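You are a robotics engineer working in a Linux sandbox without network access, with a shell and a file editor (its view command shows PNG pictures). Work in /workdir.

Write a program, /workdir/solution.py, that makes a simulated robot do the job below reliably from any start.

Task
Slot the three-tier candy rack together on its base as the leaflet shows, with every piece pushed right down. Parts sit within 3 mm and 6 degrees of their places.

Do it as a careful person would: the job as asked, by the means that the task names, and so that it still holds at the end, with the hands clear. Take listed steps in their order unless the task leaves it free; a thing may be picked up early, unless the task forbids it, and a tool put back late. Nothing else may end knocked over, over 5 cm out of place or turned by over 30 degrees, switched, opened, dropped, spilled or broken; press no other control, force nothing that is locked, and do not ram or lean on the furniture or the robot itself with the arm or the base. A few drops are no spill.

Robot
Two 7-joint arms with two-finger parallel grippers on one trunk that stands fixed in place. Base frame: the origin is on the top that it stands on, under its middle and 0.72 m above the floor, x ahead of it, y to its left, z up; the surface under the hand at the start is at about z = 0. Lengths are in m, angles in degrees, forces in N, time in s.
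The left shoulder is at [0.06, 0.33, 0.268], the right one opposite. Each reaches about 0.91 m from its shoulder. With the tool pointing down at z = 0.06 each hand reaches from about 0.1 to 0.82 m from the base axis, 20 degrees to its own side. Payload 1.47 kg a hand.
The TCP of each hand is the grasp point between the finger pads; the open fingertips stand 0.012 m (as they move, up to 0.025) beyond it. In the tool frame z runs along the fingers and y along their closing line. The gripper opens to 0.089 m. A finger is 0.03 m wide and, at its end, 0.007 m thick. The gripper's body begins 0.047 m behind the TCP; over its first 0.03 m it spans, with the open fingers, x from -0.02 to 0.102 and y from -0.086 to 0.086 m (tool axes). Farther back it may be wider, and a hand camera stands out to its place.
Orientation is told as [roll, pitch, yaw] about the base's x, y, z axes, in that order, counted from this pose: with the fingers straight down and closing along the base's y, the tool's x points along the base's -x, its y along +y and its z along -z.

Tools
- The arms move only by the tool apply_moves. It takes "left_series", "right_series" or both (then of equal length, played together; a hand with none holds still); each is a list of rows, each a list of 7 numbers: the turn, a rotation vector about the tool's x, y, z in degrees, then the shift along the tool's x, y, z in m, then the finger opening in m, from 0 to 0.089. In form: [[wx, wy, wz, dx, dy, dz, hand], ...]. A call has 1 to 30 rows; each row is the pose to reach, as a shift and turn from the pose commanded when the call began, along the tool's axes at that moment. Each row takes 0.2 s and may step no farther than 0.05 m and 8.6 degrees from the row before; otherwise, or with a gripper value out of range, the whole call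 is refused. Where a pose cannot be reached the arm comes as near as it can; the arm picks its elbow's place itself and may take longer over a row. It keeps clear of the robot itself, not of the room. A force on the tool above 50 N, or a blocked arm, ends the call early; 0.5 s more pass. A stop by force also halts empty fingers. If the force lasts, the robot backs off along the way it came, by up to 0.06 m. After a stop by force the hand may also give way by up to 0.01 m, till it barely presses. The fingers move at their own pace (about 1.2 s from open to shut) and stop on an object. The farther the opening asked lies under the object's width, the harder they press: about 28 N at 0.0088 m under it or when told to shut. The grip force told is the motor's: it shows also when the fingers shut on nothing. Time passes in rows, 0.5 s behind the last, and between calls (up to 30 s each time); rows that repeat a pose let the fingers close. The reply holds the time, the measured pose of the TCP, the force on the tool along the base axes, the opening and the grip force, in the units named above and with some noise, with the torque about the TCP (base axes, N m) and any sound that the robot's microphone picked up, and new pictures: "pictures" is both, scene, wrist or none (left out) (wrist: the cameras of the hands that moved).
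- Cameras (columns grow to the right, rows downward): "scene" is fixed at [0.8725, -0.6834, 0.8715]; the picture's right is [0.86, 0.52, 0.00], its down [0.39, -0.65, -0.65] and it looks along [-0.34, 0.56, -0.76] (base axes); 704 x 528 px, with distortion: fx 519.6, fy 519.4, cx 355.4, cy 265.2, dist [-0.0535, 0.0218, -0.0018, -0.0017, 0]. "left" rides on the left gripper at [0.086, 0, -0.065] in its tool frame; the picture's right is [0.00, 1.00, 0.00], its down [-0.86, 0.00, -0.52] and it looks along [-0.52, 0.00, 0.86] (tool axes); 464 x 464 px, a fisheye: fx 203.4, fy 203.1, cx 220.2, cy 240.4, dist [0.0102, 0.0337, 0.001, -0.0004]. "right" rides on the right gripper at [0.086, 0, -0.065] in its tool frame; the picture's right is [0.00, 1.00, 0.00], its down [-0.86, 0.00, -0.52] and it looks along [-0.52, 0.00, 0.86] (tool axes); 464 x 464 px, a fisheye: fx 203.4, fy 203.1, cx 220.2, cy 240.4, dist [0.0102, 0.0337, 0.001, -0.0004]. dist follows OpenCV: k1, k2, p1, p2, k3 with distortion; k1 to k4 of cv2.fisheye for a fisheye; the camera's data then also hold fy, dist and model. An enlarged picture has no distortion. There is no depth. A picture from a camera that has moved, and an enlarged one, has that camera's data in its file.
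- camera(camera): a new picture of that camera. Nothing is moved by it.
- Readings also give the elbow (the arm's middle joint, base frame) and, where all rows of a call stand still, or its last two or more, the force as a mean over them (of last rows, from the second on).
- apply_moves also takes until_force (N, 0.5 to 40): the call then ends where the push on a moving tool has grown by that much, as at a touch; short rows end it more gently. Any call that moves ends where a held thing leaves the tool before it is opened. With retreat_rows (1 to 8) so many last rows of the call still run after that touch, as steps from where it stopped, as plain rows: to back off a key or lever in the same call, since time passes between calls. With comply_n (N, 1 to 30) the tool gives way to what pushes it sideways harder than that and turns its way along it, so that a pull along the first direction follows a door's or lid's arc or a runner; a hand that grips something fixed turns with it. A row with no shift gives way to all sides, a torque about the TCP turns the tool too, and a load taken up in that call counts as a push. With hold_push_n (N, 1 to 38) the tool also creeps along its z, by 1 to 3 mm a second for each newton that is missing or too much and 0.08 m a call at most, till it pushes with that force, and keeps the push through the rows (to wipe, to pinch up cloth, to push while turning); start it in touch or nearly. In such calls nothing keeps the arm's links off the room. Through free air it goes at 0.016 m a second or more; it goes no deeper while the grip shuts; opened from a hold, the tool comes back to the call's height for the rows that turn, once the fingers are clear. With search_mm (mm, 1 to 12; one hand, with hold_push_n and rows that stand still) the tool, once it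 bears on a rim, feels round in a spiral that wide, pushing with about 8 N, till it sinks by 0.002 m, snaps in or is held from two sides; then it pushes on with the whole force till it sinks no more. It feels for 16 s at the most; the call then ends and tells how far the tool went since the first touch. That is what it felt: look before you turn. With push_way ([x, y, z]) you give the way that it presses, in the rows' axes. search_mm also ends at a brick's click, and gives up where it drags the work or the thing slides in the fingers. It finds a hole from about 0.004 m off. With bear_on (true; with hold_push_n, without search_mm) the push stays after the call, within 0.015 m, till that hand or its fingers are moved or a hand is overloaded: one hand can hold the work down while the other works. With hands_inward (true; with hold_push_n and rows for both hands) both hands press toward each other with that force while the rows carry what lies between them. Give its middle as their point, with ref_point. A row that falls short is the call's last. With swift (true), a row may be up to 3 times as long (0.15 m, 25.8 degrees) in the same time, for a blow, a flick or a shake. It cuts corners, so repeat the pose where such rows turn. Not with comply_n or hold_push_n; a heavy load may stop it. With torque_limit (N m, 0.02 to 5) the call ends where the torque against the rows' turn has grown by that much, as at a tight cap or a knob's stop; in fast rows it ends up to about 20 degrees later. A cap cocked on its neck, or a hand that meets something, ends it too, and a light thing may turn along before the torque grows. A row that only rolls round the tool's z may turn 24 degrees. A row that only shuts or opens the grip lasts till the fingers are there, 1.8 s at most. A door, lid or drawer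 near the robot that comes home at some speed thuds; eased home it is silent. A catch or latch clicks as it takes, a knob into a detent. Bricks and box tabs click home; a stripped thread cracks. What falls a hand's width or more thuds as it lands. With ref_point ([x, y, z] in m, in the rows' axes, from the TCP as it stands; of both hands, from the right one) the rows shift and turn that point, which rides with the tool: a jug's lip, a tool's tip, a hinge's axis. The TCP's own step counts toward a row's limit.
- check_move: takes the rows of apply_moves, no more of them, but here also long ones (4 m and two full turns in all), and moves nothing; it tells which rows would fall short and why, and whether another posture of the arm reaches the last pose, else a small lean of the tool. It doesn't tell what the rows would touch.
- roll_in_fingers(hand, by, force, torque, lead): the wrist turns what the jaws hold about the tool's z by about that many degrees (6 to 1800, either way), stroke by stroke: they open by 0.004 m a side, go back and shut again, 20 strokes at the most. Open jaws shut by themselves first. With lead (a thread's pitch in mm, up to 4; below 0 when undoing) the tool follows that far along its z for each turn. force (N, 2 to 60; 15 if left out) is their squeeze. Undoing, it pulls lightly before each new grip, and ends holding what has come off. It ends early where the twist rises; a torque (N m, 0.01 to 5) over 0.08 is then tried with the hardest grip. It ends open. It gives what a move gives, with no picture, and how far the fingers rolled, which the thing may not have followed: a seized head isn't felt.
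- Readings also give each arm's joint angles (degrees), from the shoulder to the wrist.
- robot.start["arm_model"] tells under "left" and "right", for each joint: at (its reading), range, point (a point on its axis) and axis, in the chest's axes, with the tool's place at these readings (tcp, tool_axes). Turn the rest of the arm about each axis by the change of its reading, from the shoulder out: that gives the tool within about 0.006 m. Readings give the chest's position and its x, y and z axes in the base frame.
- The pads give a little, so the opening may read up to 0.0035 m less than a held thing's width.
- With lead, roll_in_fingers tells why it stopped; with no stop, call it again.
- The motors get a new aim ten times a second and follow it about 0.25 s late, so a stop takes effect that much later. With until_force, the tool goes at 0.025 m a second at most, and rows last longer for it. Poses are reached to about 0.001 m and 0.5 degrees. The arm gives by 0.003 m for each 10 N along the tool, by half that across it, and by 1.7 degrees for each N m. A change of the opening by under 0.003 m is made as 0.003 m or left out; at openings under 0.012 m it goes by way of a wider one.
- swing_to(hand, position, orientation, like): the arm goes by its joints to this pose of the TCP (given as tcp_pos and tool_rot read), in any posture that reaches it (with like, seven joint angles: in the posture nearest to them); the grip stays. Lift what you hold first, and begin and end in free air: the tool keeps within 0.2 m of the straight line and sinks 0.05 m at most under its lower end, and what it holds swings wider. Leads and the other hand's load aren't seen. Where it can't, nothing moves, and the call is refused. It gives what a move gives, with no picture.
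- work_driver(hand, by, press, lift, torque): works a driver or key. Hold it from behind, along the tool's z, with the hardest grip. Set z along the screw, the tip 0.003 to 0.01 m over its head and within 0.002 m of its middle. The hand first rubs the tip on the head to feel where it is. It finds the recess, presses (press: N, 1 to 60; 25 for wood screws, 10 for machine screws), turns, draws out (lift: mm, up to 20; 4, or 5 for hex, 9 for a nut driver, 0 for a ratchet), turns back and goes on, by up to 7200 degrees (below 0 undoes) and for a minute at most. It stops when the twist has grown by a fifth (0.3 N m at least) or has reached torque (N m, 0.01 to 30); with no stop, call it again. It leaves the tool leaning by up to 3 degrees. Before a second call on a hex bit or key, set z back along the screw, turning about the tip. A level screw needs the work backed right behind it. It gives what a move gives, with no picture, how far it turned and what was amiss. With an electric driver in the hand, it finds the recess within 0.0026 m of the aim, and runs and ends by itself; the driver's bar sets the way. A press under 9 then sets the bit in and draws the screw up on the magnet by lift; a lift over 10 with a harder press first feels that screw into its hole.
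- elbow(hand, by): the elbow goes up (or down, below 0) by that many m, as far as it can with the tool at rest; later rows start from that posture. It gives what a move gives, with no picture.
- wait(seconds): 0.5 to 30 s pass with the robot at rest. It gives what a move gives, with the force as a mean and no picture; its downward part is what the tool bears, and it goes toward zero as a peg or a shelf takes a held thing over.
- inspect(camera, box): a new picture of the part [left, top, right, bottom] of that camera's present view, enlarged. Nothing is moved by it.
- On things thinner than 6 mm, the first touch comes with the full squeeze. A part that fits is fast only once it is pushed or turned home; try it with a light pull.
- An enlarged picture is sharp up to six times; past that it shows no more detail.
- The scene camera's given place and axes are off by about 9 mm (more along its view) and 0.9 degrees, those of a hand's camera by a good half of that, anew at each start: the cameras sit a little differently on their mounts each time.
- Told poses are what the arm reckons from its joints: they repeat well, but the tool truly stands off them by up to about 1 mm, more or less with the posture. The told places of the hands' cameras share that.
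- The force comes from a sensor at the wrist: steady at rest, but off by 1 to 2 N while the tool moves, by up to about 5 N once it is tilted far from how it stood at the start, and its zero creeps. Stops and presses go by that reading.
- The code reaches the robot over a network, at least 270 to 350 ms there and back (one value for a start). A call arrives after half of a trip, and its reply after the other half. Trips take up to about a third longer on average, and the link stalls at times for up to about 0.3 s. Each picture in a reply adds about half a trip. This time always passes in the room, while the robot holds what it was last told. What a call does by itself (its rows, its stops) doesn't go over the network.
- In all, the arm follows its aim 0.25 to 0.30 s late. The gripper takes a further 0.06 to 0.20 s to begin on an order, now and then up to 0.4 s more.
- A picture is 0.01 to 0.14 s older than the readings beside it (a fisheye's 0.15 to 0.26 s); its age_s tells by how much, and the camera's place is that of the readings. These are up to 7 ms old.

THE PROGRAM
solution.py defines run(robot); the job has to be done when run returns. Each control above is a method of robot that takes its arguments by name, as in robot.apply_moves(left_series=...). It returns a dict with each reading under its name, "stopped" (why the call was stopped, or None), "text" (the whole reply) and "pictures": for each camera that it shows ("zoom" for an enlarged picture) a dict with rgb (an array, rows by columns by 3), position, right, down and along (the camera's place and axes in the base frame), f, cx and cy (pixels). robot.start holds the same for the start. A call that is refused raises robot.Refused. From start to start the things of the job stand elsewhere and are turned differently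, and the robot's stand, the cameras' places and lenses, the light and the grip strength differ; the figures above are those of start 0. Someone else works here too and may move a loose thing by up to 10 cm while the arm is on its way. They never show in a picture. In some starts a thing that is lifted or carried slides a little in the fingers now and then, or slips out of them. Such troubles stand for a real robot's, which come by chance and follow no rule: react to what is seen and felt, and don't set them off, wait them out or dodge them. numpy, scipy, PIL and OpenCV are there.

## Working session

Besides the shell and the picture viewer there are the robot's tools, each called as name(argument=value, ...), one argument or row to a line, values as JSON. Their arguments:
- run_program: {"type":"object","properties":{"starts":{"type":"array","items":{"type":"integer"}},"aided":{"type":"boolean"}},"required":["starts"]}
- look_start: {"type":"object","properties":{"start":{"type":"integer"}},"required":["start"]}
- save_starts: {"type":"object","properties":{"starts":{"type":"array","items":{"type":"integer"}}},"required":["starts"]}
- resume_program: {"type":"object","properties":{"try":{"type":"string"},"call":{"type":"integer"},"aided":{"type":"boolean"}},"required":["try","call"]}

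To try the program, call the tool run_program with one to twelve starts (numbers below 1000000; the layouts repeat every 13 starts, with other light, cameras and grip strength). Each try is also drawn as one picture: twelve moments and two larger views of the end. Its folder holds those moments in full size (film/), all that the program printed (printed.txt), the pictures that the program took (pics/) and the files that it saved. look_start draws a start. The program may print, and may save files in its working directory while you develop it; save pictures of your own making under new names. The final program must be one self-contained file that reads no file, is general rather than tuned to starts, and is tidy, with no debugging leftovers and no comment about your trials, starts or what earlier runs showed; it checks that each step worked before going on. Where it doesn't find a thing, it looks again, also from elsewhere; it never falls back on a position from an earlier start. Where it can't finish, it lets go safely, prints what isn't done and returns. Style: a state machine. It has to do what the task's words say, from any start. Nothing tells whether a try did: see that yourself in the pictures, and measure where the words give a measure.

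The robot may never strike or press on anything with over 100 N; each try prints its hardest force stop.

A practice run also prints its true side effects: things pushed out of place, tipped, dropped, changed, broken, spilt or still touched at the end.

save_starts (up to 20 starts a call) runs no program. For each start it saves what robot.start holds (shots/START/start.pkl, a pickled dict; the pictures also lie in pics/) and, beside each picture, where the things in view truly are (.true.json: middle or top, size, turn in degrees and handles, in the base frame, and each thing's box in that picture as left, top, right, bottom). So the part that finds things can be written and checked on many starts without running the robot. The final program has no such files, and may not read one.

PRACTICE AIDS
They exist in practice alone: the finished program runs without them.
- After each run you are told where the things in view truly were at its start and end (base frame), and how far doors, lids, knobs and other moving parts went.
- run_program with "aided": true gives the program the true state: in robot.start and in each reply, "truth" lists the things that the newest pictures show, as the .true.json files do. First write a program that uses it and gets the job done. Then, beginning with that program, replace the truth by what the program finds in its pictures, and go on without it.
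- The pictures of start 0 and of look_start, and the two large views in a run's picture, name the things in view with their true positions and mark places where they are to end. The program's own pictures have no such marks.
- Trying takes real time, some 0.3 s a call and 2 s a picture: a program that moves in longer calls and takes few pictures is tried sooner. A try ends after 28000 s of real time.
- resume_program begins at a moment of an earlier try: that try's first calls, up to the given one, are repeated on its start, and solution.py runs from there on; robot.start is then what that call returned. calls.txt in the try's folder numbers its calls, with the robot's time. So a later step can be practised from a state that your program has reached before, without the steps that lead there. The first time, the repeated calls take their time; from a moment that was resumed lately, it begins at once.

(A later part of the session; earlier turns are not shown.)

```bash
cd /workdir/dev && wc -l p*.py && cat p1_model.py
```

```text
  358 p1_model.py
  386 p2_vision.py
  219 p3_arm.py
  141 p4_kit.py
  604 p5_job.py
 1708 total
"""Slot the three-tier candy rack together on its base.

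Every piece is found with the wrist cameras by fitting its outline to the picture, gripped, measured
again in the hand over its place, lowered with a compliant, force-limited push and checked afterwards.

Jig frame: origin in the middle of the base's top, x towards the rack's front, y to the left, z up.
"""
import collections
import functools
import itertools

import cv2
import numpy as np
from scipy.spatial import cKDTree
from scipy.spatial.transform import Rotation

MM = 1e-3
DEG = np.pi / 180
EX, EY, EZ = np.eye(3)


# ---------------------------------------------------------------- poses

def frame(position=(0, 0, 0), yaw=0.0, pitch=0.0, roll=0.0):
    """A 4 x 4 pose from a position and angles in degrees."""
    pose = np.eye(4)
    pose[:3, :3] = Rotation.from_euler("xyz", [roll, pitch, yaw], degrees=True).as_matrix()
    pose[:3, 3] = position
    return pose


def nudge(six):
    """A pose from a shift in mm and a rotation vector in degrees."""
    pose = np.eye(4)
    pose[:3, :3] = cv2.Rodrigues(np.asarray(six[3:6], float) * DEG)[0]
    pose[:3, 3] = np.asarray(six[:3]) * MM
    return pose


def as_nudge(pose):
    return np.r_[pose[:3, 3] / MM, Rotation.from_matrix(pose[:3, :3]).as_rotvec(degrees=True)]


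def inverse(pose):
    back = np.eye(4)
    back[:3, :3] = pose[:3, :3].T
    back[:3, 3] = -pose[:3, :3].T @ pose[:3, 3]
    return back


def carry(pose, points):
    return np.asarray(points) @ pose[:3, :3].T + pose[:3, 3]


def moved(pose, x=0.0, y=0.0, z=0.0):
    """The pose shifted along the axes of the frame that it is given in."""
    return frame((x, y, z)) @ pose


def at_height(pose, height):
    return moved(pose, z=height - pose[2, 3])


def heading(pose):
    return np.degrees(np.arctan2(pose[1, 0], pose[0, 0]))


def wrap(angle):
    return (angle + 180) % 360 - 180


def unit(vector):
    return np.asarray(vector, float) / np.linalg.norm(vector)


def pointing(position, z_axis, x_hint):
    """The pose with this z axis whose x axis comes nearest to the hint."""
    pose, y_axis = frame(position), unit(np.cross(z_axis, x_hint))
    pose[:3, :3] = np.transpose([np.cross(y_axis, unit(z_axis)), y_axis, unit(z_axis)])
    return pose


def between(a, b, part):
    """The pose that lies this part of the way from a to b, with the origin on the straight line."""
    return a @ nudge(part * as_nudge(inverse(a) @ b))


def advanced(pose, distance):
    """The pose shifted along its own z axis."""
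    return moved(pose, *pose[:3, 2] * distance)


def spot(x, y, z, yaw=0.0):
    """A level pose from millimetres."""
    return frame(np.array([x, y, z]) * MM, yaw)


POINTING_DOWN = frame(pitch=180)
HALF_TURN = frame(yaw=180)
CAMERA_MOUNT = frame((0.086, 0, -0.065), yaw=90, roll=-31.15)


def tool(position, yaw, pitch=0.0):
    """The pose of a tool that points down, in the angles that the robot tells."""
    return frame(position, yaw, pitch) @ POINTING_DOWN


# ---------------------------------------------------------------- solids: lists of (pose, boxes)

def boxes_of(*extents):
    """Boxes as lowest and highest corners, from their ranges in x, y and z in mm."""
    return np.sort(np.array(extents, float), axis=2).transpose(0, 2, 1) * MM


def corners_of(solids):
    picks = np.array(list(itertools.product((0, 1), repeat=3)))
    return np.vstack([carry(pose, boxes[:, picks, [0, 1, 2]].reshape(-1, 3)) for pose, boxes in solids])


def clearance(solids, others):
    """A lower bound of the distance between two lists of solids; negative where they overlap."""
    def unpack(group):
        return (np.vstack([carry(pose, boxes.mean(1)) for pose, boxes in group]),
                np.vstack([(boxes[:, 1] - boxes[:, 0])[:, :, None] / 2 * pose[:3, :3].T for pose, boxes in group]))

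    if not others:
        return np.inf
    (middle_a, a), (middle_b, b) = unpack(solids), unpack(others)
    a, b = np.broadcast_arrays(a[:, None], b[None])
    halves = np.concatenate([a, b], 2)
    axes = np.concatenate([halves, np.cross(a[:, :, :, None], b[:, :, None]).reshape(*a.shape[:2], 9, 3) + 1e-12], 2)
    axes /= np.linalg.norm(axes, axis=3, keepdims=True)
    apart = np.abs(np.einsum("abki,abi->abk", axes, middle_b[None] - middle_a[:, None]))
    return float((apart - np.abs(axes @ halves.swapaxes(2, 3)).sum(3)).max(2).min())


def fingertip(gap):
    """How far the fingertips stand beyond the TCP at this opening."""
    return 0.0245 - 0.013 * ((gap - 0.017) / 0.072) ** 2


def hand_solids(pose, gap):
    """The camera (first), the gripper's body, the wrist and the fingers."""
    half, tip = gap / 2 / MM, fingertip(gap) / MM
    extents = [((74, 110), (-14, 14), (-101, -66)), ((36, 80), (-6, 6), (-128, -92)),
               ((-23, 29), (-51, 51), (-85, -47)), ((-33, 36), (-51, 51), (-160, -85)),
               ((-56, -33), (-17, 17), (-122, -81)), ((-40, 40), (-40, 40), (-295, -160))]
    for x, inner, outer, back, front in ((16, half, half + 7.7, tip - 41, tip), (8.5, half, half + 14, tip - 41, tip - 8),
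                                         (14, half, half + 18, -50, tip - 41), (6.5, half, half + 33, -60, tip - 49),
                                         (6.5, half, 54 + 0.76 * half, -90, tip - 61)):
        extents += [((-x, x), (sign * inner, sign * outer), (back, front)) for sign in (1, -1)]
    return [(pose, boxes_of(*extents))]


# ---------------------------------------------------------------- shapes (mm)

class Shape:
    """Points along the visible edges of a thing, and boxes that fill it."""

    def __init__(self, name):
        self.name = name
        self.rows, self.lines, self.extents, self.slanted = [], [], [], []

    def edge(self, start, end, normal_a, normal_b, dark_side=(0, 0, 0), spacing=3.0):
        """A straight edge between two faces with these normals."""
        start, end = np.array(start, float), np.array(end, float)
        length = np.linalg.norm(end - start)
        margin = min(1.5, 0.3 * length)
        count = int(round((length - 2 * margin) / spacing)) + 1
        way = (end - start) / length
        self.lines.append((length * MM, start * MM, end * MM))
        for s in np.linspace(margin, length - margin, count) if count > 1 else [length / 2]:
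            self.rows.append([(start + s * way) * MM, way, unit(normal_a), unit(normal_b), dark_side])

    def box(self, x, y, z):
        self.extents.append((x, y, z))

    def rim(self, middle, length, width, slot=False):
        """The edges of a level rectangle: the top of a block, or the mouth of a dark slot."""
        for out, along, a, b in ((EX, EY, length, width), (-EX, EY, length, width),
                                 (EY, EX, width, length), (-EY, EX, width, length)):
            self.edge(middle + (out * a - along * b) / 2, middle + (out * a + along * b) / 2, EZ,
                      -out if slot else out, -out * slot, 1.5 if slot else 4.0)

    def block(self, x, y, z):
        self.rim(np.array([np.mean(x), np.mean(y), max(z)]), np.ptp(x), np.ptp(y))
        self.box(x, y, z)

    def plate(self, outline, thickness, spacing=3.0):
        """An upright board from its outline in x and z, counter-clockwise; None skips a stretch."""
        corners = [None if c is None else np.array([c[0], 0.0, c[1]]) for c in outline]
        half = EY * thickness / 2
        for before, a, b in zip(corners[-1:] + corners, corners, corners[1:] + corners[:1]):
            if a is None or b is None:
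                continue
            out = np.cross(EY, unit(b - a))
            if before is not None and np.cross(EY, a - before) @ (b - a) < 0:
                self.edge(a - half, a + half, np.cross(EY, a - before), out, spacing=0.8)
            for sign in (1, -1):
                self.edge(a + sign * half, b + sign * half, sign * EY, out, spacing=spacing)

    def tab(self, x, width, thickness, root, tip, chamfer=(2.0, 3.8)):
        """A tongue with a chamfered end."""
        up = EZ * np.sign(tip - root)
        neck = tip - chamfer[1] * up[2]
        for out, along, a, b in ((EX, EY, width, thickness), (-EX, EY, width, thickness),
                                 (EY, EX, thickness, width), (-EY, EX, thickness, width)):
            slope = out * chamfer[1] + up * chamfer[0]
            low = np.array([x, 0, neck]) + out * a / 2
            high = np.array([x, 0, tip]) + out * (a / 2 - chamfer[0])
            self.edge(low - along * b / 2, low + along * b / 2, out, slope, spacing=2.0)
            self.edge(high - along * (b / 2 - chamfer[0]), high + along * (b / 2 - chamfer[0]), up, slope, spacing=2.0)
        for sx, sy in itertools.product((1, -1), repeat=2):
            corner = np.array([x + sx * width / 2, sy * thickness / 2, 0])
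            self.edge(corner + EZ * root, corner + EZ * neck, sx * EX, sy * EY, spacing=2.0)
        self.box((x - width / 2, x + width / 2), (-thickness / 2, thickness / 2), (root, neck))

    def done(self):
        self.points, self.ways, self.normal_a, self.normal_b, self.dark = np.array(self.rows, float).transpose(1, 0, 2)
        self.rounded = np.sum(self.normal_a * self.normal_b, 1) > 0.95
        self.lines = sorted(self.lines, key=lambda line: -line[0])
        self.lines = [line for line in self.lines[:12] if line[0] > 0.15 * self.lines[0][0]]
        self.middle = (self.points.min(0) + self.points.max(0)) / 2
        self.radius = np.linalg.norm(self.points - self.middle, axis=1).max()
        self.parts = [(np.eye(4), boxes_of(*self.extents))] + self.slanted
        return self

    def at(self, pose):
        """The solids of this shape at a pose."""
        return [(pose @ part, boxes) for part, boxes in self.parts]


TABLE_Z = -29.0
BOARD_Z = -15.0
SIDE_Y = 100.0
FEET_X = (-50.0, 65.0)
FOOT_DEPTH = 14.0
TIER_X = (62.0, 0.0, -62.0)
TIER_Z = (50.0, 75.0, 100.0)
TAB_HEIGHT = 24.0
SHELF_THICKNESS = 9.0
NOTCH_X = (93.0, 31.0, -31.0, -93.0)
NOTCH_Z = (12.4, 37.4, 62.4, 87.4)
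NOTCH_DEPTH = 12.0
LIP_HEIGHT = 75.0
HEADER_HEIGHT = 112.0
LANE_Y = 33.3
DIVIDER_TAB = 8.0


def jig_shape():
    """The board with its comb, rails, divider holder and fences, on the table."""
    shape = Shape("jig")
    shape.block((-165, 165), (-440, 440), (TABLE_Z, BOARD_Z))
    shape.block((-156, -104), (185, 415), (BOARD_Z, -5))
    for sign in (1, -1):
        shape.block((-147, 147), (-300 + 21 * sign, -300 + 39 * sign), (BOARD_Z, 17))
        shape.block((-78, 150), (300 + 69 * sign, 300 + 81 * sign), (BOARD_Z, -5))
        shape.block((111 * sign, 119 * sign), (-85, 85), (BOARD_Z, -4))
        shape.block((-65, 65), (126 * sign, 134 * sign), (BOARD_Z, -4))
    shape.box((-900, 900), (-900, 900), (TABLE_Z - 500, TABLE_Z))
    return shape.done()


def base_shape():
    shape = Shape("base")
    shape.block((-110, 110), (-125, 125), (BOARD_Z, 0))
    for x, y in itertools.product(FEET_X, (-SIDE_Y, SIDE_Y)):
        shape.rim(np.array([x, y, 0]), 30.6, 9.6, slot=True)
    return shape.done()


def shelf_shape(name, lanes):
    shape = Shape(name)
    shape.block((-120, 120), (-27.5, 27.5), (-SHELF_THICKNESS, 0))
    for sign in (1, -1):
        shape.rim(EX * sign * (SIDE_Y + 0.2), 10, 30.6, slot=True)
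    for x in lanes:
        shape.rim(EX * x, 6.6, 24.6, slot=True)
    return shape.done()


def side_shape():
    shape = Shape("side")
    outline = [(108, 0), (108, 24.6), (98.3, 24.6), (96.3, 21.1), (96.3, NOTCH_Z[0]), (89.7, NOTCH_Z[0])]
    for x, z, notch in zip(TIER_X, TIER_Z, NOTCH_Z[1:]):
        outline += [(x + 27.7, z - 3.5), (x + 25.7, z), (x + 15, z), None, (x - 15, z), (x - 25.7, z),
                    (x - 27.7, z - 3.5), (x - 27.7, notch), (x - 34.3, notch)]
        shape.box((x - 27.7, x + 27.7), (-4.5, 4.5), (0, z - 1))
        shape.box((x - 34.3, x - 27.7), (-4.5, 4.5), (0, notch))
        shape.tab(x, 30, 9, z, z + TAB_HEIGHT)
    outline += [(-96.3, 108.5), (-98.3, 112), (-108, 112), (-108, 0)]
    for x in FEET_X:
        outline += [(x - 15, 0), None, (x + 15, 0)]
        shape.tab(x, 30, 9, 0, -FOOT_DEPTH - 0.3)
    shape.plate(outline, 9)
    shape.box((96.3, 108), (-4.5, 4.5), (0, 23))
    shape.box((89.7, 96.3), (-4.5, 4.5), (0, NOTCH_Z[0]))
    shape.box((-108, -96.3), (-4.5, 4.5), (0, 111))
    return shape.done()


def rounded_top(half_length, height, radius):
    arc = [(half_length - radius + radius * np.cos(a), height - radius + radius * np.sin(a))
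           for a in np.linspace(0, np.pi / 2, 7)]
    return arc + [(-x, z) for x, z in arc[::-1]]


def panel_shape(name, height):
    shape = Shape(name)
    outline = [(120, 0)] + rounded_top(120, height - 0.1, 8.8) + [(-120, 0)]
    for x in (-SIDE_Y, SIDE_Y):
        outline += [(x - 7, 0), (x - 5, 2.3), (x - 5, NOTCH_DEPTH), (x + 5, NOTCH_DEPTH), (x + 5, 2.3), (x + 7, 0)]
    shape.plate(outline, 5.7)
    shape.box((-120, 120), (-2.9, 2.9), (NOTCH_DEPTH, height - 7))
    shape.box((-113, 113), (-2.9, 2.9), (NOTCH_DEPTH, height))
    shape.box((-94, 94), (-2.9, 2.9), (0, NOTCH_DEPTH))
    return shape.done()


def divider_shape():
    shape = Shape("divider")
    shape.plate([(26, 0.3)] + rounded_top(26, 26, 8) + [(-26, 0.3), (-12, 0.3), None, (12, 0.3)], 5.7, spacing=1.5)
    shape.tab(0, 24, 5.7, 0, -DIVIDER_TAB, (1.5, 2.3))
    shape.box((-26, 26), (-2.9, 2.9), (0.3, 20))
    shape.box((-20, 20), (-2.9, 2.9), (0.3, 26))
    return shape.done()


def leaflet_shape():
    """The leaflet's card stand: a foot, the printed face sloping up from its front edge, and two gussets."""
    shape = Shape("leaflet")
    face = frame(roll=60.3)
    top, heel, shoulder, ankle = 305 * face[:3, 1], 193 * EY, 234 * face[:3, 1], 184 * EY
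    shape.edge(-210 * EX, 210 * EX, face[:3, 2], -EZ, spacing=8)
    for end, normal in ((top, face[:3, 2]), (heel, EZ)):
        shape.edge(end - 210 * EX, end + 210 * EX, normal, -normal, spacing=8)
        for side in (210 * EX, -210 * EX):
            shape.edge(side, side + end, normal, -normal, spacing=8)
    for x in (-126, 126):
        shape.edge(x * EX + shoulder, x * EX + ankle, EX, -EX, spacing=8)
        for part in np.arange(0.1, 1, 0.1):
            back = ankle + part * (shoulder - ankle)
            shape.box((x - 1, x + 1), (part * shoulder[1], back[1]), (0, back[2]))
    shape.box((-209, 209), (3, 192), (-1, 1))
    shape.slanted.append((face, boxes_of(((-209, 209), (3, 304), (-1, 1)))))
    return shape.done()


JIG = jig_shape()
BASE = base_shape()
SIDE = side_shape()
SHELF = shelf_shape("two-slot shelf", (-LANE_Y, LANE_Y))
TOP_SHELF = shelf_shape("one-slot shelf", (0,))
LIP = panel_shape("lip", LIP_HEIGHT)
HEADER = panel_shape("header", HEADER_HEIGHT)
DIVIDER = divider_shape()
LEAFLET = leaflet_shape()
```

```bash
cd /workdir/dev && cat p2_vision.py
```

```text
# ---------------------------------------------------------------- pictures and outline fitting

DARK_LEVEL = 0.03


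class View:
    """One picture with its lens; `told` is the camera's pose as the robot reckons it."""

    def __init__(self, picture):
        self.data = picture
        self.image = cv2.GaussianBlur((picture["rgb"].astype(np.float32) / 255) ** 2, (0, 0), 0.6)
        self.told = np.eye(4)
        axes = np.array([picture["right"], picture["down"], picture["along"]]).T
        self.told[:3, :3] = Rotation.from_matrix(axes).as_matrix()
        self.told[:3, 3] = picture["position"]
        self.pose = self.told
        self.hiders, self.slopes = [], {}
        self.novel = np.ones((*self.image.shape[:2], 1), np.float32)

    def project(self, points):
        """Pixels of points that are given in the camera's frame."""
        data = self.data
        x, y, z = np.moveaxis(points, -1, 0)
        if data.get("model") == "fisheye":
            k = data["dist"]
            radius = np.hypot(x, y) + 1e-12
            angle = np.minimum(np.arctan2(radius, z), 1.6)
            a2 = angle * angle
            scale = angle * (1 + a2 * (k[0] + a2 * (k[1] + a2 * (k[2] + a2 * k[3])))) / radius
            x, y = x * scale, y * scale
        else:
            z = np.maximum(z, 1e-4)
            x, y = np.clip(x / z, -3, 3), np.clip(y / z, -3, 3)
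            if data.get("model") == "radial":
                k = data["dist"]
                r2 = x * x + y * y
                gain = 1 + r2 * (k[0] + r2 * (k[1] + r2 * k[4]))
                x, y = (x * gain + 2 * k[2] * x * y + k[3] * (r2 + 2 * x * x),
                        y * gain + k[2] * (r2 + 2 * y * y) + 2 * k[3] * x * y)
        return np.stack([data["f"] * x + data["cx"], data.get("fy", data["f"]) * y + data["cy"]], -1)

    def inside(self, pixels, margin=4):
        height, width = self.image.shape[:2]
        x, y = np.moveaxis(pixels, -1, 0)
        good = (x > margin) & (y > margin) & (x < width - 1 - margin) & (y < height - 1 - margin)
        if self.data.get("model") == "fisheye":
            good &= np.hypot(x - self.data["cx"], y - self.data["cy"]) < 0.515 * width - margin
        return good

    def sample(self, pixels, image=None):
        image = self.image if image is None else image
        flat = np.asarray(pixels, np.float32).reshape(-1, 2)
        padded = np.resize(flat, (-(-len(flat) // 1024) * 1024, 2)).reshape(-1, 1024, 2)
        values = cv2.remap(image, padded, None, cv2.INTER_LINEAR, borderMode=cv2.BORDER_REPLICATE)
        return values.reshape(padded.size // 2, -1)[:len(flat)].reshape(*pixels.shape[:-1], -1)

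    def slope_field(self, blur):
        """The colour gradient's structure tensor (xx, xy, yy), spread over `blur` pixels."""
        if blur not in self.slopes:
            level = np.log(self.image + DARK_LEVEL) / 2
            gx = cv2.Sobel(level, cv2.CV_32F, 1, 0, scale=1 / 8)
            gy = cv2.Sobel(level, cv2.CV_32F, 0, 1, scale=1 / 8)
            tensor = np.dstack([(gx * gx).mean(2), (gx * gy).mean(2), (gy * gy).mean(2)])
            strength = tensor[..., :1] + tensor[..., 2:]
            self.slopes[blur] = cv2.GaussianBlur(self.novel * tensor / (strength + 0.03 ** 2), (0, 0), blur)
        return self.slopes[blur]

    def agreement(self, pixels, ways, blur):
        """How well the picture has edges at these pixels that run these ways, from -1 to 1."""
        xx, xy, yy = np.moveaxis(self.sample(pixels, self.slope_field(blur)), -1, 0)
        wx, wy = np.moveaxis(ways, -1, 0)
        return ((xx - yy) * (wy * wy - wx * wx) - 4 * xy * wx * wy) / (wx * wx + wy * wy + 1e-12) * self.inside(pixels)

    def pixels_of(self, points):
        """Pixels of points that are given in the jig's frame."""
        return self.project(carry(inverse(self.pose), points))

    def ignore(self, things):
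        """Blank out the edges of known things, a list of (shape, pose), for the search after unknown ones."""
        known = np.zeros(self.image.shape[:2], np.uint8)
        solids = [solid for shape, pose in things for solid in shape.at(pose)]
        for shape, pose in things:
            sighting = Sighting(self, shape, lambda x: inverse(self.pose) @ pose, solids)
            sighting.choose(None)
            for pixel, along in zip(sighting.pixels, sighting.along):
                cv2.line(known, *np.round([pixel - 2 * along, pixel + 2 * along]).astype(int).tolist(), 1, 4)
        self.novel, self.slopes = 1 - known[..., None].astype(np.float32), {}


def hidden(eye, points, hiders, slack=0.3 * MM):
    """Which points lie behind one of the hiders, a list of (pose, boxes), as seen from the eye."""
    blocked = np.zeros(len(points), bool)
    for pose, boxes in hiders:
        back = inverse(pose)
        origin = carry(back, eye)
        rays = carry(back, points) - origin
        rays[np.abs(rays) < 1e-9] = 1e-9
        a = (boxes[:, None, 0] + slack - origin) / rays
        b = (boxes[:, None, 1] - slack - origin) / rays
        enter, leave = np.minimum(a, b).max(2), np.maximum(a, b).min(2)
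        blocked |= ((enter < leave) & (leave > 0) & (enter < 0.995)).any(0)
    return blocked


class Sighting:
    """The edge points of a shape that one view should show, and where the picture really has them.

    `place(x)` gives the shape's pose in the camera's frame for the unknowns x.
    """

    def __init__(self, view, shape, place, others=()):
        self.view, self.shape, self.place = view, shape, place
        to_camera = inverse(view.pose)
        self.hiders = [(to_camera @ pose, boxes) for pose, boxes in list(others) + view.hiders]

    def choose(self, x):
        shape, view, pose = self.shape, self.view, self.place(x)
        points = carry(pose, shape.points)
        rays = points / np.linalg.norm(points, axis=1)[:, None]
        facing_a = -np.sum(rays * (shape.normal_a @ pose[:3, :3].T), 1)
        facing_b = -np.sum(rays * (shape.normal_b @ pose[:3, :3].T), 1)
        pixels = view.project(points)
        along = view.project(points + MM * shape.ways @ pose[:3, :3].T) - pixels
        scale = np.linalg.norm(along, axis=1)
        good = np.where(shape.rounded, facing_a * facing_b < 0, np.maximum(facing_a, facing_b) > 0.12)
        good &= view.inside(pixels) & (scale > 0.2) & (points[:, 2] > 0.005)
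        index = np.flatnonzero(good)
        index = index[~hidden(np.zeros(3), points[index], self.hiders + shape.at(pose))]
        self.index, self.points, self.pixels = index, shape.points[index], pixels[index]
        self.along = along[index] / scale[index, None]
        self.across = self.along[:, ::-1] * [1, -1]
        dark = view.project(points[index] + MM * shape.dark[index] @ pose[:3, :3].T) - self.pixels
        self.darker = np.sign(np.round(np.sum(dark * self.across, 1), 6))
        self.share = np.clip(scale[index] * 1.5, 0.3, 1)

    def search(self, reach):
        """Find the edge nearest to each point, up to `reach` pixels across it."""
        count = len(self.points)
        self.weight, self.target = np.zeros(count), self.pixels
        if not count:
            return
        steps = np.arange(-reach - 1.5, reach + 1.51, 0.5)
        line = self.pixels[:, None] + steps[:, None] * self.across[:, None]
        profile = sum(self.view.sample(line + s * self.along[:, None]) for s in (-1, 0, 1)) / 3
        slope = profile[:, 2:] - profile[:, :-2]
        strength = np.where(self.darker[:, None] != 0, np.maximum(-self.darker[:, None] * slope.mean(2), 0),
                            np.sqrt((slope ** 2).mean(2)))
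        before, middle, after = strength[:, :-2], strength[:, 1:-1], strength[:, 2:]
        offsets = steps[2:-2]
        contrast = middle / (profile[:, 2:-2].mean(2) + DARK_LEVEL) / 2
        merit = np.where((middle >= before) & (middle > after), np.sqrt(contrast), 0) * np.exp(-(offsets / reach) ** 2)
        rows, best = np.arange(count), merit.argmax(1)
        a, b, c = before[rows, best], middle[rows, best], after[rows, best]
        offset = offsets[best] + 0.25 * np.clip((c - a) / np.maximum(2 * b - a - c, 1e-9), -1, 1)
        self.target = self.pixels + offset[:, None] * self.across
        self.weight = (merit[rows, best] > 0) * np.clip((contrast[rows, best] - 0.008) / 0.04, 0, 1) * self.share

    def misses(self, x):
        return np.sum((self.view.project(carry(self.place(x), self.points)) - self.target) * self.across, 1)

    def confirmed(self, x):
        return (self.weight > 0.15 * self.share) & (np.abs(self.misses(x)) < 0.8)

    def scores(self, candidates, blur):
        """How well the picture's edges agree with the outline for each candidate of the unknowns."""
        if not len(self.points):
            return np.zeros(len(candidates))
        pick = slice(None, None, 1 + len(self.points) * len(candidates) // 500000)
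        poses = np.array([self.place(x) for x in candidates])
        pixels = self.view.project(self.points[pick] @ poses[:, :3, :3].transpose(0, 2, 1) + poses[:, None, :3, 3])
        return self.view.agreement(pixels, self.along[pick], blur) @ self.share[pick] * pick.step


def fit(sightings, x, spread, reaches=(4, 2.5, 1.5, 1.5), prior=None):
    """Adjust the unknowns until the outlines lie on the picture's edges; returns them and their errors.

    `spread` tells how far each unknown may plausibly be from `prior`; those with none stay as they are.
    """
    x, spread = np.array(x, float), np.array(spread, float)
    prior = x.copy() if prior is None else np.array(prior, float)
    free = np.flatnonzero(spread > 0)
    for reach in reaches:
        for sighting in sightings:
            sighting.choose(x)
            sighting.search(reach)
        trust = np.concatenate([s.weight for s in sightings])
        for _ in range(3):
            misses = np.concatenate([s.misses(x) for s in sightings])
            slopes = np.array([np.concatenate([s.misses(x + 0.01 * np.eye(len(x))[i]) for s in sightings]) - misses
                               for i in free]).T / 0.01
            weight = trust / (1 + (misses / (0.25 * reach)) ** 2) ** 2 / 0.7 ** 2
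            normal = slopes.T @ (slopes * weight[:, None]) + np.diag(spread[free] ** -2)
            x[free] -= np.linalg.solve(normal, slopes.T @ (weight * misses) + (x - prior)[free] / spread[free] ** 2)
    errors = np.zeros(len(x))
    errors[free] = np.sqrt(np.diag(np.linalg.inv(normal)))
    return x, errors


def grid(x, spans):
    """All combinations of steps round x; `spans` maps an unknown's index to (range, step)."""
    axes = [np.arange(-round(span / step), round(span / step) + 1) * step for span, step in spans.values()]
    candidates = np.tile(np.array(x, float), (int(np.prod([len(a) for a in axes])), 1))
    candidates[:, list(spans)] += np.stack(np.meshgrid(*axes, indexing="ij"), -1).reshape(len(candidates), -1)
    return candidates


def best_of(sightings, candidates, blur):
    total = np.zeros(len(candidates))
    for sighting in sightings:
        sighting.choose(candidates[len(candidates) // 2])
        total += sighting.scores(candidates, blur)
    return candidates[total.argmax()]


def support(sightings, x):
    """The part of the expected outline that the pictures confirm."""
    return float(sum(s.confirmed(x) @ s.share for s in sightings) / max(sum(s.share.sum() for s in sightings), 1e-9))


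def plan_view(view, centre, half, cell):
    """Edge fields of the picture as laid onto the level plane through `centre`: two for lines, two for slopes."""
    steps = np.arange(-half, half + 1) * cell
    plane = np.dstack([*np.meshgrid(steps, steps), np.zeros((len(steps), len(steps)))]) + centre
    points = carry(inverse(view.pose), plane)
    pixels = view.project(points)
    seen = cv2.erode((view.inside(pixels) & (points[..., 2] > 0)).astype(np.uint8), np.ones((3, 3)))
    level = np.log(view.sample(pixels) + DARK_LEVEL) / 2
    gx, gy = (cv2.Sobel(level, cv2.CV_32F, *order, scale=1 / 8) for order in ((1, 0), (0, 1)))
    xx, xy, yy = (gx * gx).mean(2), (gx * gy).mean(2), (gy * gy).mean(2)
    power = xx + yy + 0.015 ** 2
    root = np.sqrt(xx + yy + 0.06 ** 2)
    return [field * seen for field in ((xx - yy) / power, 2 * xy / power, gx.mean(2) / root, gy.mean(2) / root)]


def scan(view, shape, pose, reach, turns, count=4, cell=2 * MM):
    """The likeliest poses of a shape that has been shifted by up to `reach` and turned by one of `turns`."""
    rotation, centre = pose[:3, :3], pose[:3, 3]
    upward = np.maximum(shape.normal_a @ rotation[2], shape.normal_b @ rotation[2]) > 0.95
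    keep = upward & (np.abs(shape.ways @ rotation[2]) < 0.2)
    points, ways, dark = (v[keep] @ rotation.T for v in (shape.points, shape.ways, shape.dark))
    radius = int(np.hypot(points[:, 0], points[:, 1]).max() / cell) + 3
    half = int(reach / cell) + radius
    levels = np.round(points[:, 2] / (4 * MM))
    fields = {level: plan_view(view, centre + EZ * points[levels == level, 2].mean(), half, cell)
              for level in np.unique(levels)}
    peaks = []
    for turn in turns:
        spin = frame(yaw=turn)[:3, :3]
        column, row = np.round((points @ spin.T)[:, :2] / cell).astype(int).T + radius
        (wx, wy), (dx, dy) = (ways @ spin.T).T[:2], (dark @ spin.T).T[:2]
        plain = ~dark.any(1)
        weights = [plain * (wy * wy - wx * wx), plain * -2 * wx * wy, -2 * dx, -2 * dy]
        total = 0
        for level, level_fields in fields.items():
            for field, weight in zip(level_fields, weights):
                kernel = np.zeros((2 * radius + 1, 2 * radius + 1), np.float32)
                np.add.at(kernel, (row, column), weight * (levels == level))
                if kernel.any():
                    total = total + cv2.filter2D(field, -1, kernel)[radius:-radius, radius:-radius]
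        total = cv2.GaussianBlur(total, (0, 0), 0.8)
        rows, columns = np.nonzero(total == cv2.dilate(total, np.ones((11, 11))))
        for i in np.argsort(-total[rows, columns])[:count]:
            peaks.append((total[rows[i], columns[i]], turn, (np.array([columns[i], rows[i]]) - half + radius) * cell))
    best = []
    for _, turn, shift in sorted(peaks, key=lambda peak: -peak[0]):
        if all(np.linalg.norm(shift - other) > 0.02 or abs(wrap(turn - other_turn)) > 15 for other_turn, other in best):
            best.append((turn, shift))
    return [frame(centre + [*shift, 0], turn) @ frame(-centre) @ pose for turn, shift in best[:count]]


class Match:
    """A shape fitted to some views, starting from a pose.

    `spread` is in mm and degrees along the shape's own axes; `spans` asks for a grid search beforehand.
    """

    def __init__(self, views, shape, pose, spread, others=(), spans=None, reaches=(4, 2.5, 1.5, 1.5)):
        self.sightings = [Sighting(view, shape, lambda x, view=view: inverse(view.pose) @ pose @ nudge(x), others)
                          for view in views]
        start = best_of(self.sightings, grid(np.zeros(6), spans), 1.0) if spans else np.zeros(6)
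        self.change, self.errors = fit(self.sightings, start, spread, reaches)
        self.shape, self.pose = shape, pose @ nudge(self.change)
        self.seen = max(len(s.points) for s in self.sightings) / len(shape.points)
        self.support = support(self.sightings, self.change)
        confirmed = np.concatenate([s.confirmed(self.change)[s.darker != 0] for s in self.sightings])
        self.slots = confirmed.mean() if len(confirmed) else 0.0


def hand_eye(views, guess):
    """The camera's mount and the base's pose that explain several views of the base, and how well they do."""
    close = views[1:-1]
    seen = [Match([view], BASE, guess, (10, 10, 15, 0.5, 0.5, 2), spans={0: (21, 3), 1: (21, 3), 2: (20, 5)}).pose
            for view in close]
    slopes = np.vstack([np.hstack([-view.pose[:3, :3], guess[:3, :3]]) for view in close])
    offsets = np.concatenate([pose[:3, 3] - guess[:3, 3] for pose in seen]) / MM
    shifts = np.linalg.solve(slopes.T @ slopes + np.diag([0.1] * 3 + [0.001] * 3), slopes.T @ offsets)
    turn = np.mean([wrap(heading(pose) - heading(guess)) for pose in seen])
    sightings = [Sighting(view, BASE, lambda x, view=view: inverse(view.pose @ nudge(x[:6])) @ guess @ nudge(x[6:]))
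                 for view in views]
    x, _ = fit(sightings, np.r_[shifts[:3], 0, 0, 0, shifts[3:], 0, 0, turn],
               (6, 6, 6, 0.7, 0.7, 0.7, 15, 15, 20, 0.1, 0.1, 3), (6, 4, 2.5, 1.5, 1.5), np.zeros(12))
    return support(sightings, x), CAMERA_MOUNT @ nudge(x[:6]), guess @ nudge(x[6:])


def edges_in_space(views, centre, depth, longest):
    """Straight edges that several undistorted views agree on, as pairs of points, the clearest first."""
    steps, stations = 140, np.linspace(0.08, 0.92, 7)
    first, last = np.indices((steps, steps)).reshape(2, -1)
    found = []
    for view in views:
        distance = np.linalg.norm(centre - view.pose[:3, 3])
        ranges = 1 / np.linspace(1 / (0.85 * distance - depth), 1 / (distance + depth), steps)
        detected = cv2.createLineSegmentDetector().detect(cv2.cvtColor(view.data["rgb"], cv2.COLOR_RGB2GRAY))[0]
        ends = np.zeros((0, 2, 2)) if detected is None else detected.reshape(-1, 2, 2)
        pixels = ends[:, :1] + np.r_[0, stations, 1][:, None] * (ends[:, 1:] - ends[:, :1])
        spans = ends[:, 1] - ends[:, 0]
        merit = view.agreement(pixels, spans[:, None], 1.5).mean(1) * np.linalg.norm(spans, axis=1)
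        for line in pixels[np.argsort(-merit)[:70]]:
            rays = np.c_[(line - [view.data["cx"], view.data["cy"]]) / view.data["f"], np.ones(len(line))]
            points = carry(view.pose, rays[:, None] * ranges[:, None])
            a, b = points[0, first], points[-1, last]
            lengths = np.linalg.norm(b - a, axis=1)
            keep = (lengths < longest) & (np.minimum(a[:, 2], b[:, 2]) > (TABLE_Z - 4) * MM)
            keep = np.flatnonzero(keep & (np.abs(ranges[first] - ranges[last]) < 0.85 * lengths))
            if not len(keep):
                continue
            picks = np.round(first[keep, None] + stations * (last - first)[keep, None]).astype(int)
            votes = []
            for other in views:
                if other is not view:
                    seen = other.pixels_of(points)
                    field = other.sample(seen, other.slope_field(1.5)) * other.inside(seen)[..., None]
                    xx, xy, yy = field[np.arange(1, len(line) - 1), picks].mean(1).T
                    wx, wy = (seen[-1, last[keep]] - seen[0, first[keep]]).T
                    votes.append(((xx - yy) * (wy * wy - wx * wx) - 4 * xy * wx * wy) / (wx * wx + wy * wy + 1e-12))
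            votes = np.sort(votes, axis=0)[:-1].mean(0)
            best = keep[votes.argmax()]
            heights = np.array([a[best, 2], b[best, 2]]) / MM
            if min(np.abs(heights - level).max() for level in (TABLE_Z, BOARD_Z)) > 2.5:
                found.append((votes.max() * np.sqrt(lengths[best]), a[best], b[best]))
    return [edge[1:] for edge in sorted(found, key=lambda edge: -edge[0])]


def outline_scores(views, shape, poses, blur):
    """How much of the shape's outline the views show for each of many poses."""
    pick = np.flatnonzero(~shape.rounded)
    pick = pick[::1 + len(pick) // 60]
    total = 0
    for view in views:
        placed = (inverse(view.pose) @ poses).astype(np.float32)
        turn, origin = placed[:, :3, :3].transpose(0, 2, 1), placed[:, None, :3, 3]
        points = shape.points[pick].astype(np.float32) @ turn + origin
        sight = (origin @ placed[:, :3, :3])[:, 0]
        facing = [sight @ normals[pick].T + np.sum(shape.points[pick] * normals[pick], 1) < 0
                  for normals in (shape.normal_a, shape.normal_b)]
        pixels = view.project(points)
        ways = view.project(points + (MM * shape.ways[pick]).astype(np.float32) @ turn) - pixels
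        total = total + np.sum(view.agreement(pixels, ways, blur) * (facing[0] | facing[1]), 1)
    return total


def likely_poses(views, shape, centre, depth, count=14):
    """Poses of a shape anyhow in space: each clear edge is tried as each of its long edges, rolled all round."""
    rolls = np.array([frame(yaw=angle) for angle in range(0, 360, 5)])
    hint = np.array([0.31, 0.57, 0.76])
    ranked = []
    for a, b in edges_in_space(views, centre, depth, shape.lines[0][0] + 0.015)[:45]:
        poses = np.vstack([pointing(seen, b - a, hint) @ rolls @ inverse(pointing(own, q - p, hint))
                           for length, *ends in shape.lines if length + 0.015 > np.linalg.norm(b - a)
                           for p, q in (ends, ends[::-1]) for seen, own in ((a, p), (b, q))])
        poses = poses[(poses[:, 2, :3] @ shape.points[::20].T).min(1) + poses[:, 2, 3] > (TABLE_Z - 8) * MM]
        if len(poses):
            scores = outline_scores(views, shape, poses, 3.0)
            ranked += [(scores[i], poses[i]) for i in np.argsort(-scores)[:6]]
    best = []
    for _, pose in sorted(ranked, key=lambda entry: -entry[0]):
        if len(best) < count and all(misfit(shape, pose, other) > 2 * MM for other in best):
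            best.append(pose)
    return best


def misfit(shape, a, b):
    """The mean distance between the shape's outlines at two poses, whichever way round it lies."""
    return cKDTree(carry(a, shape.points)).query(carry(b, shape.points[::4]))[0].mean()
```

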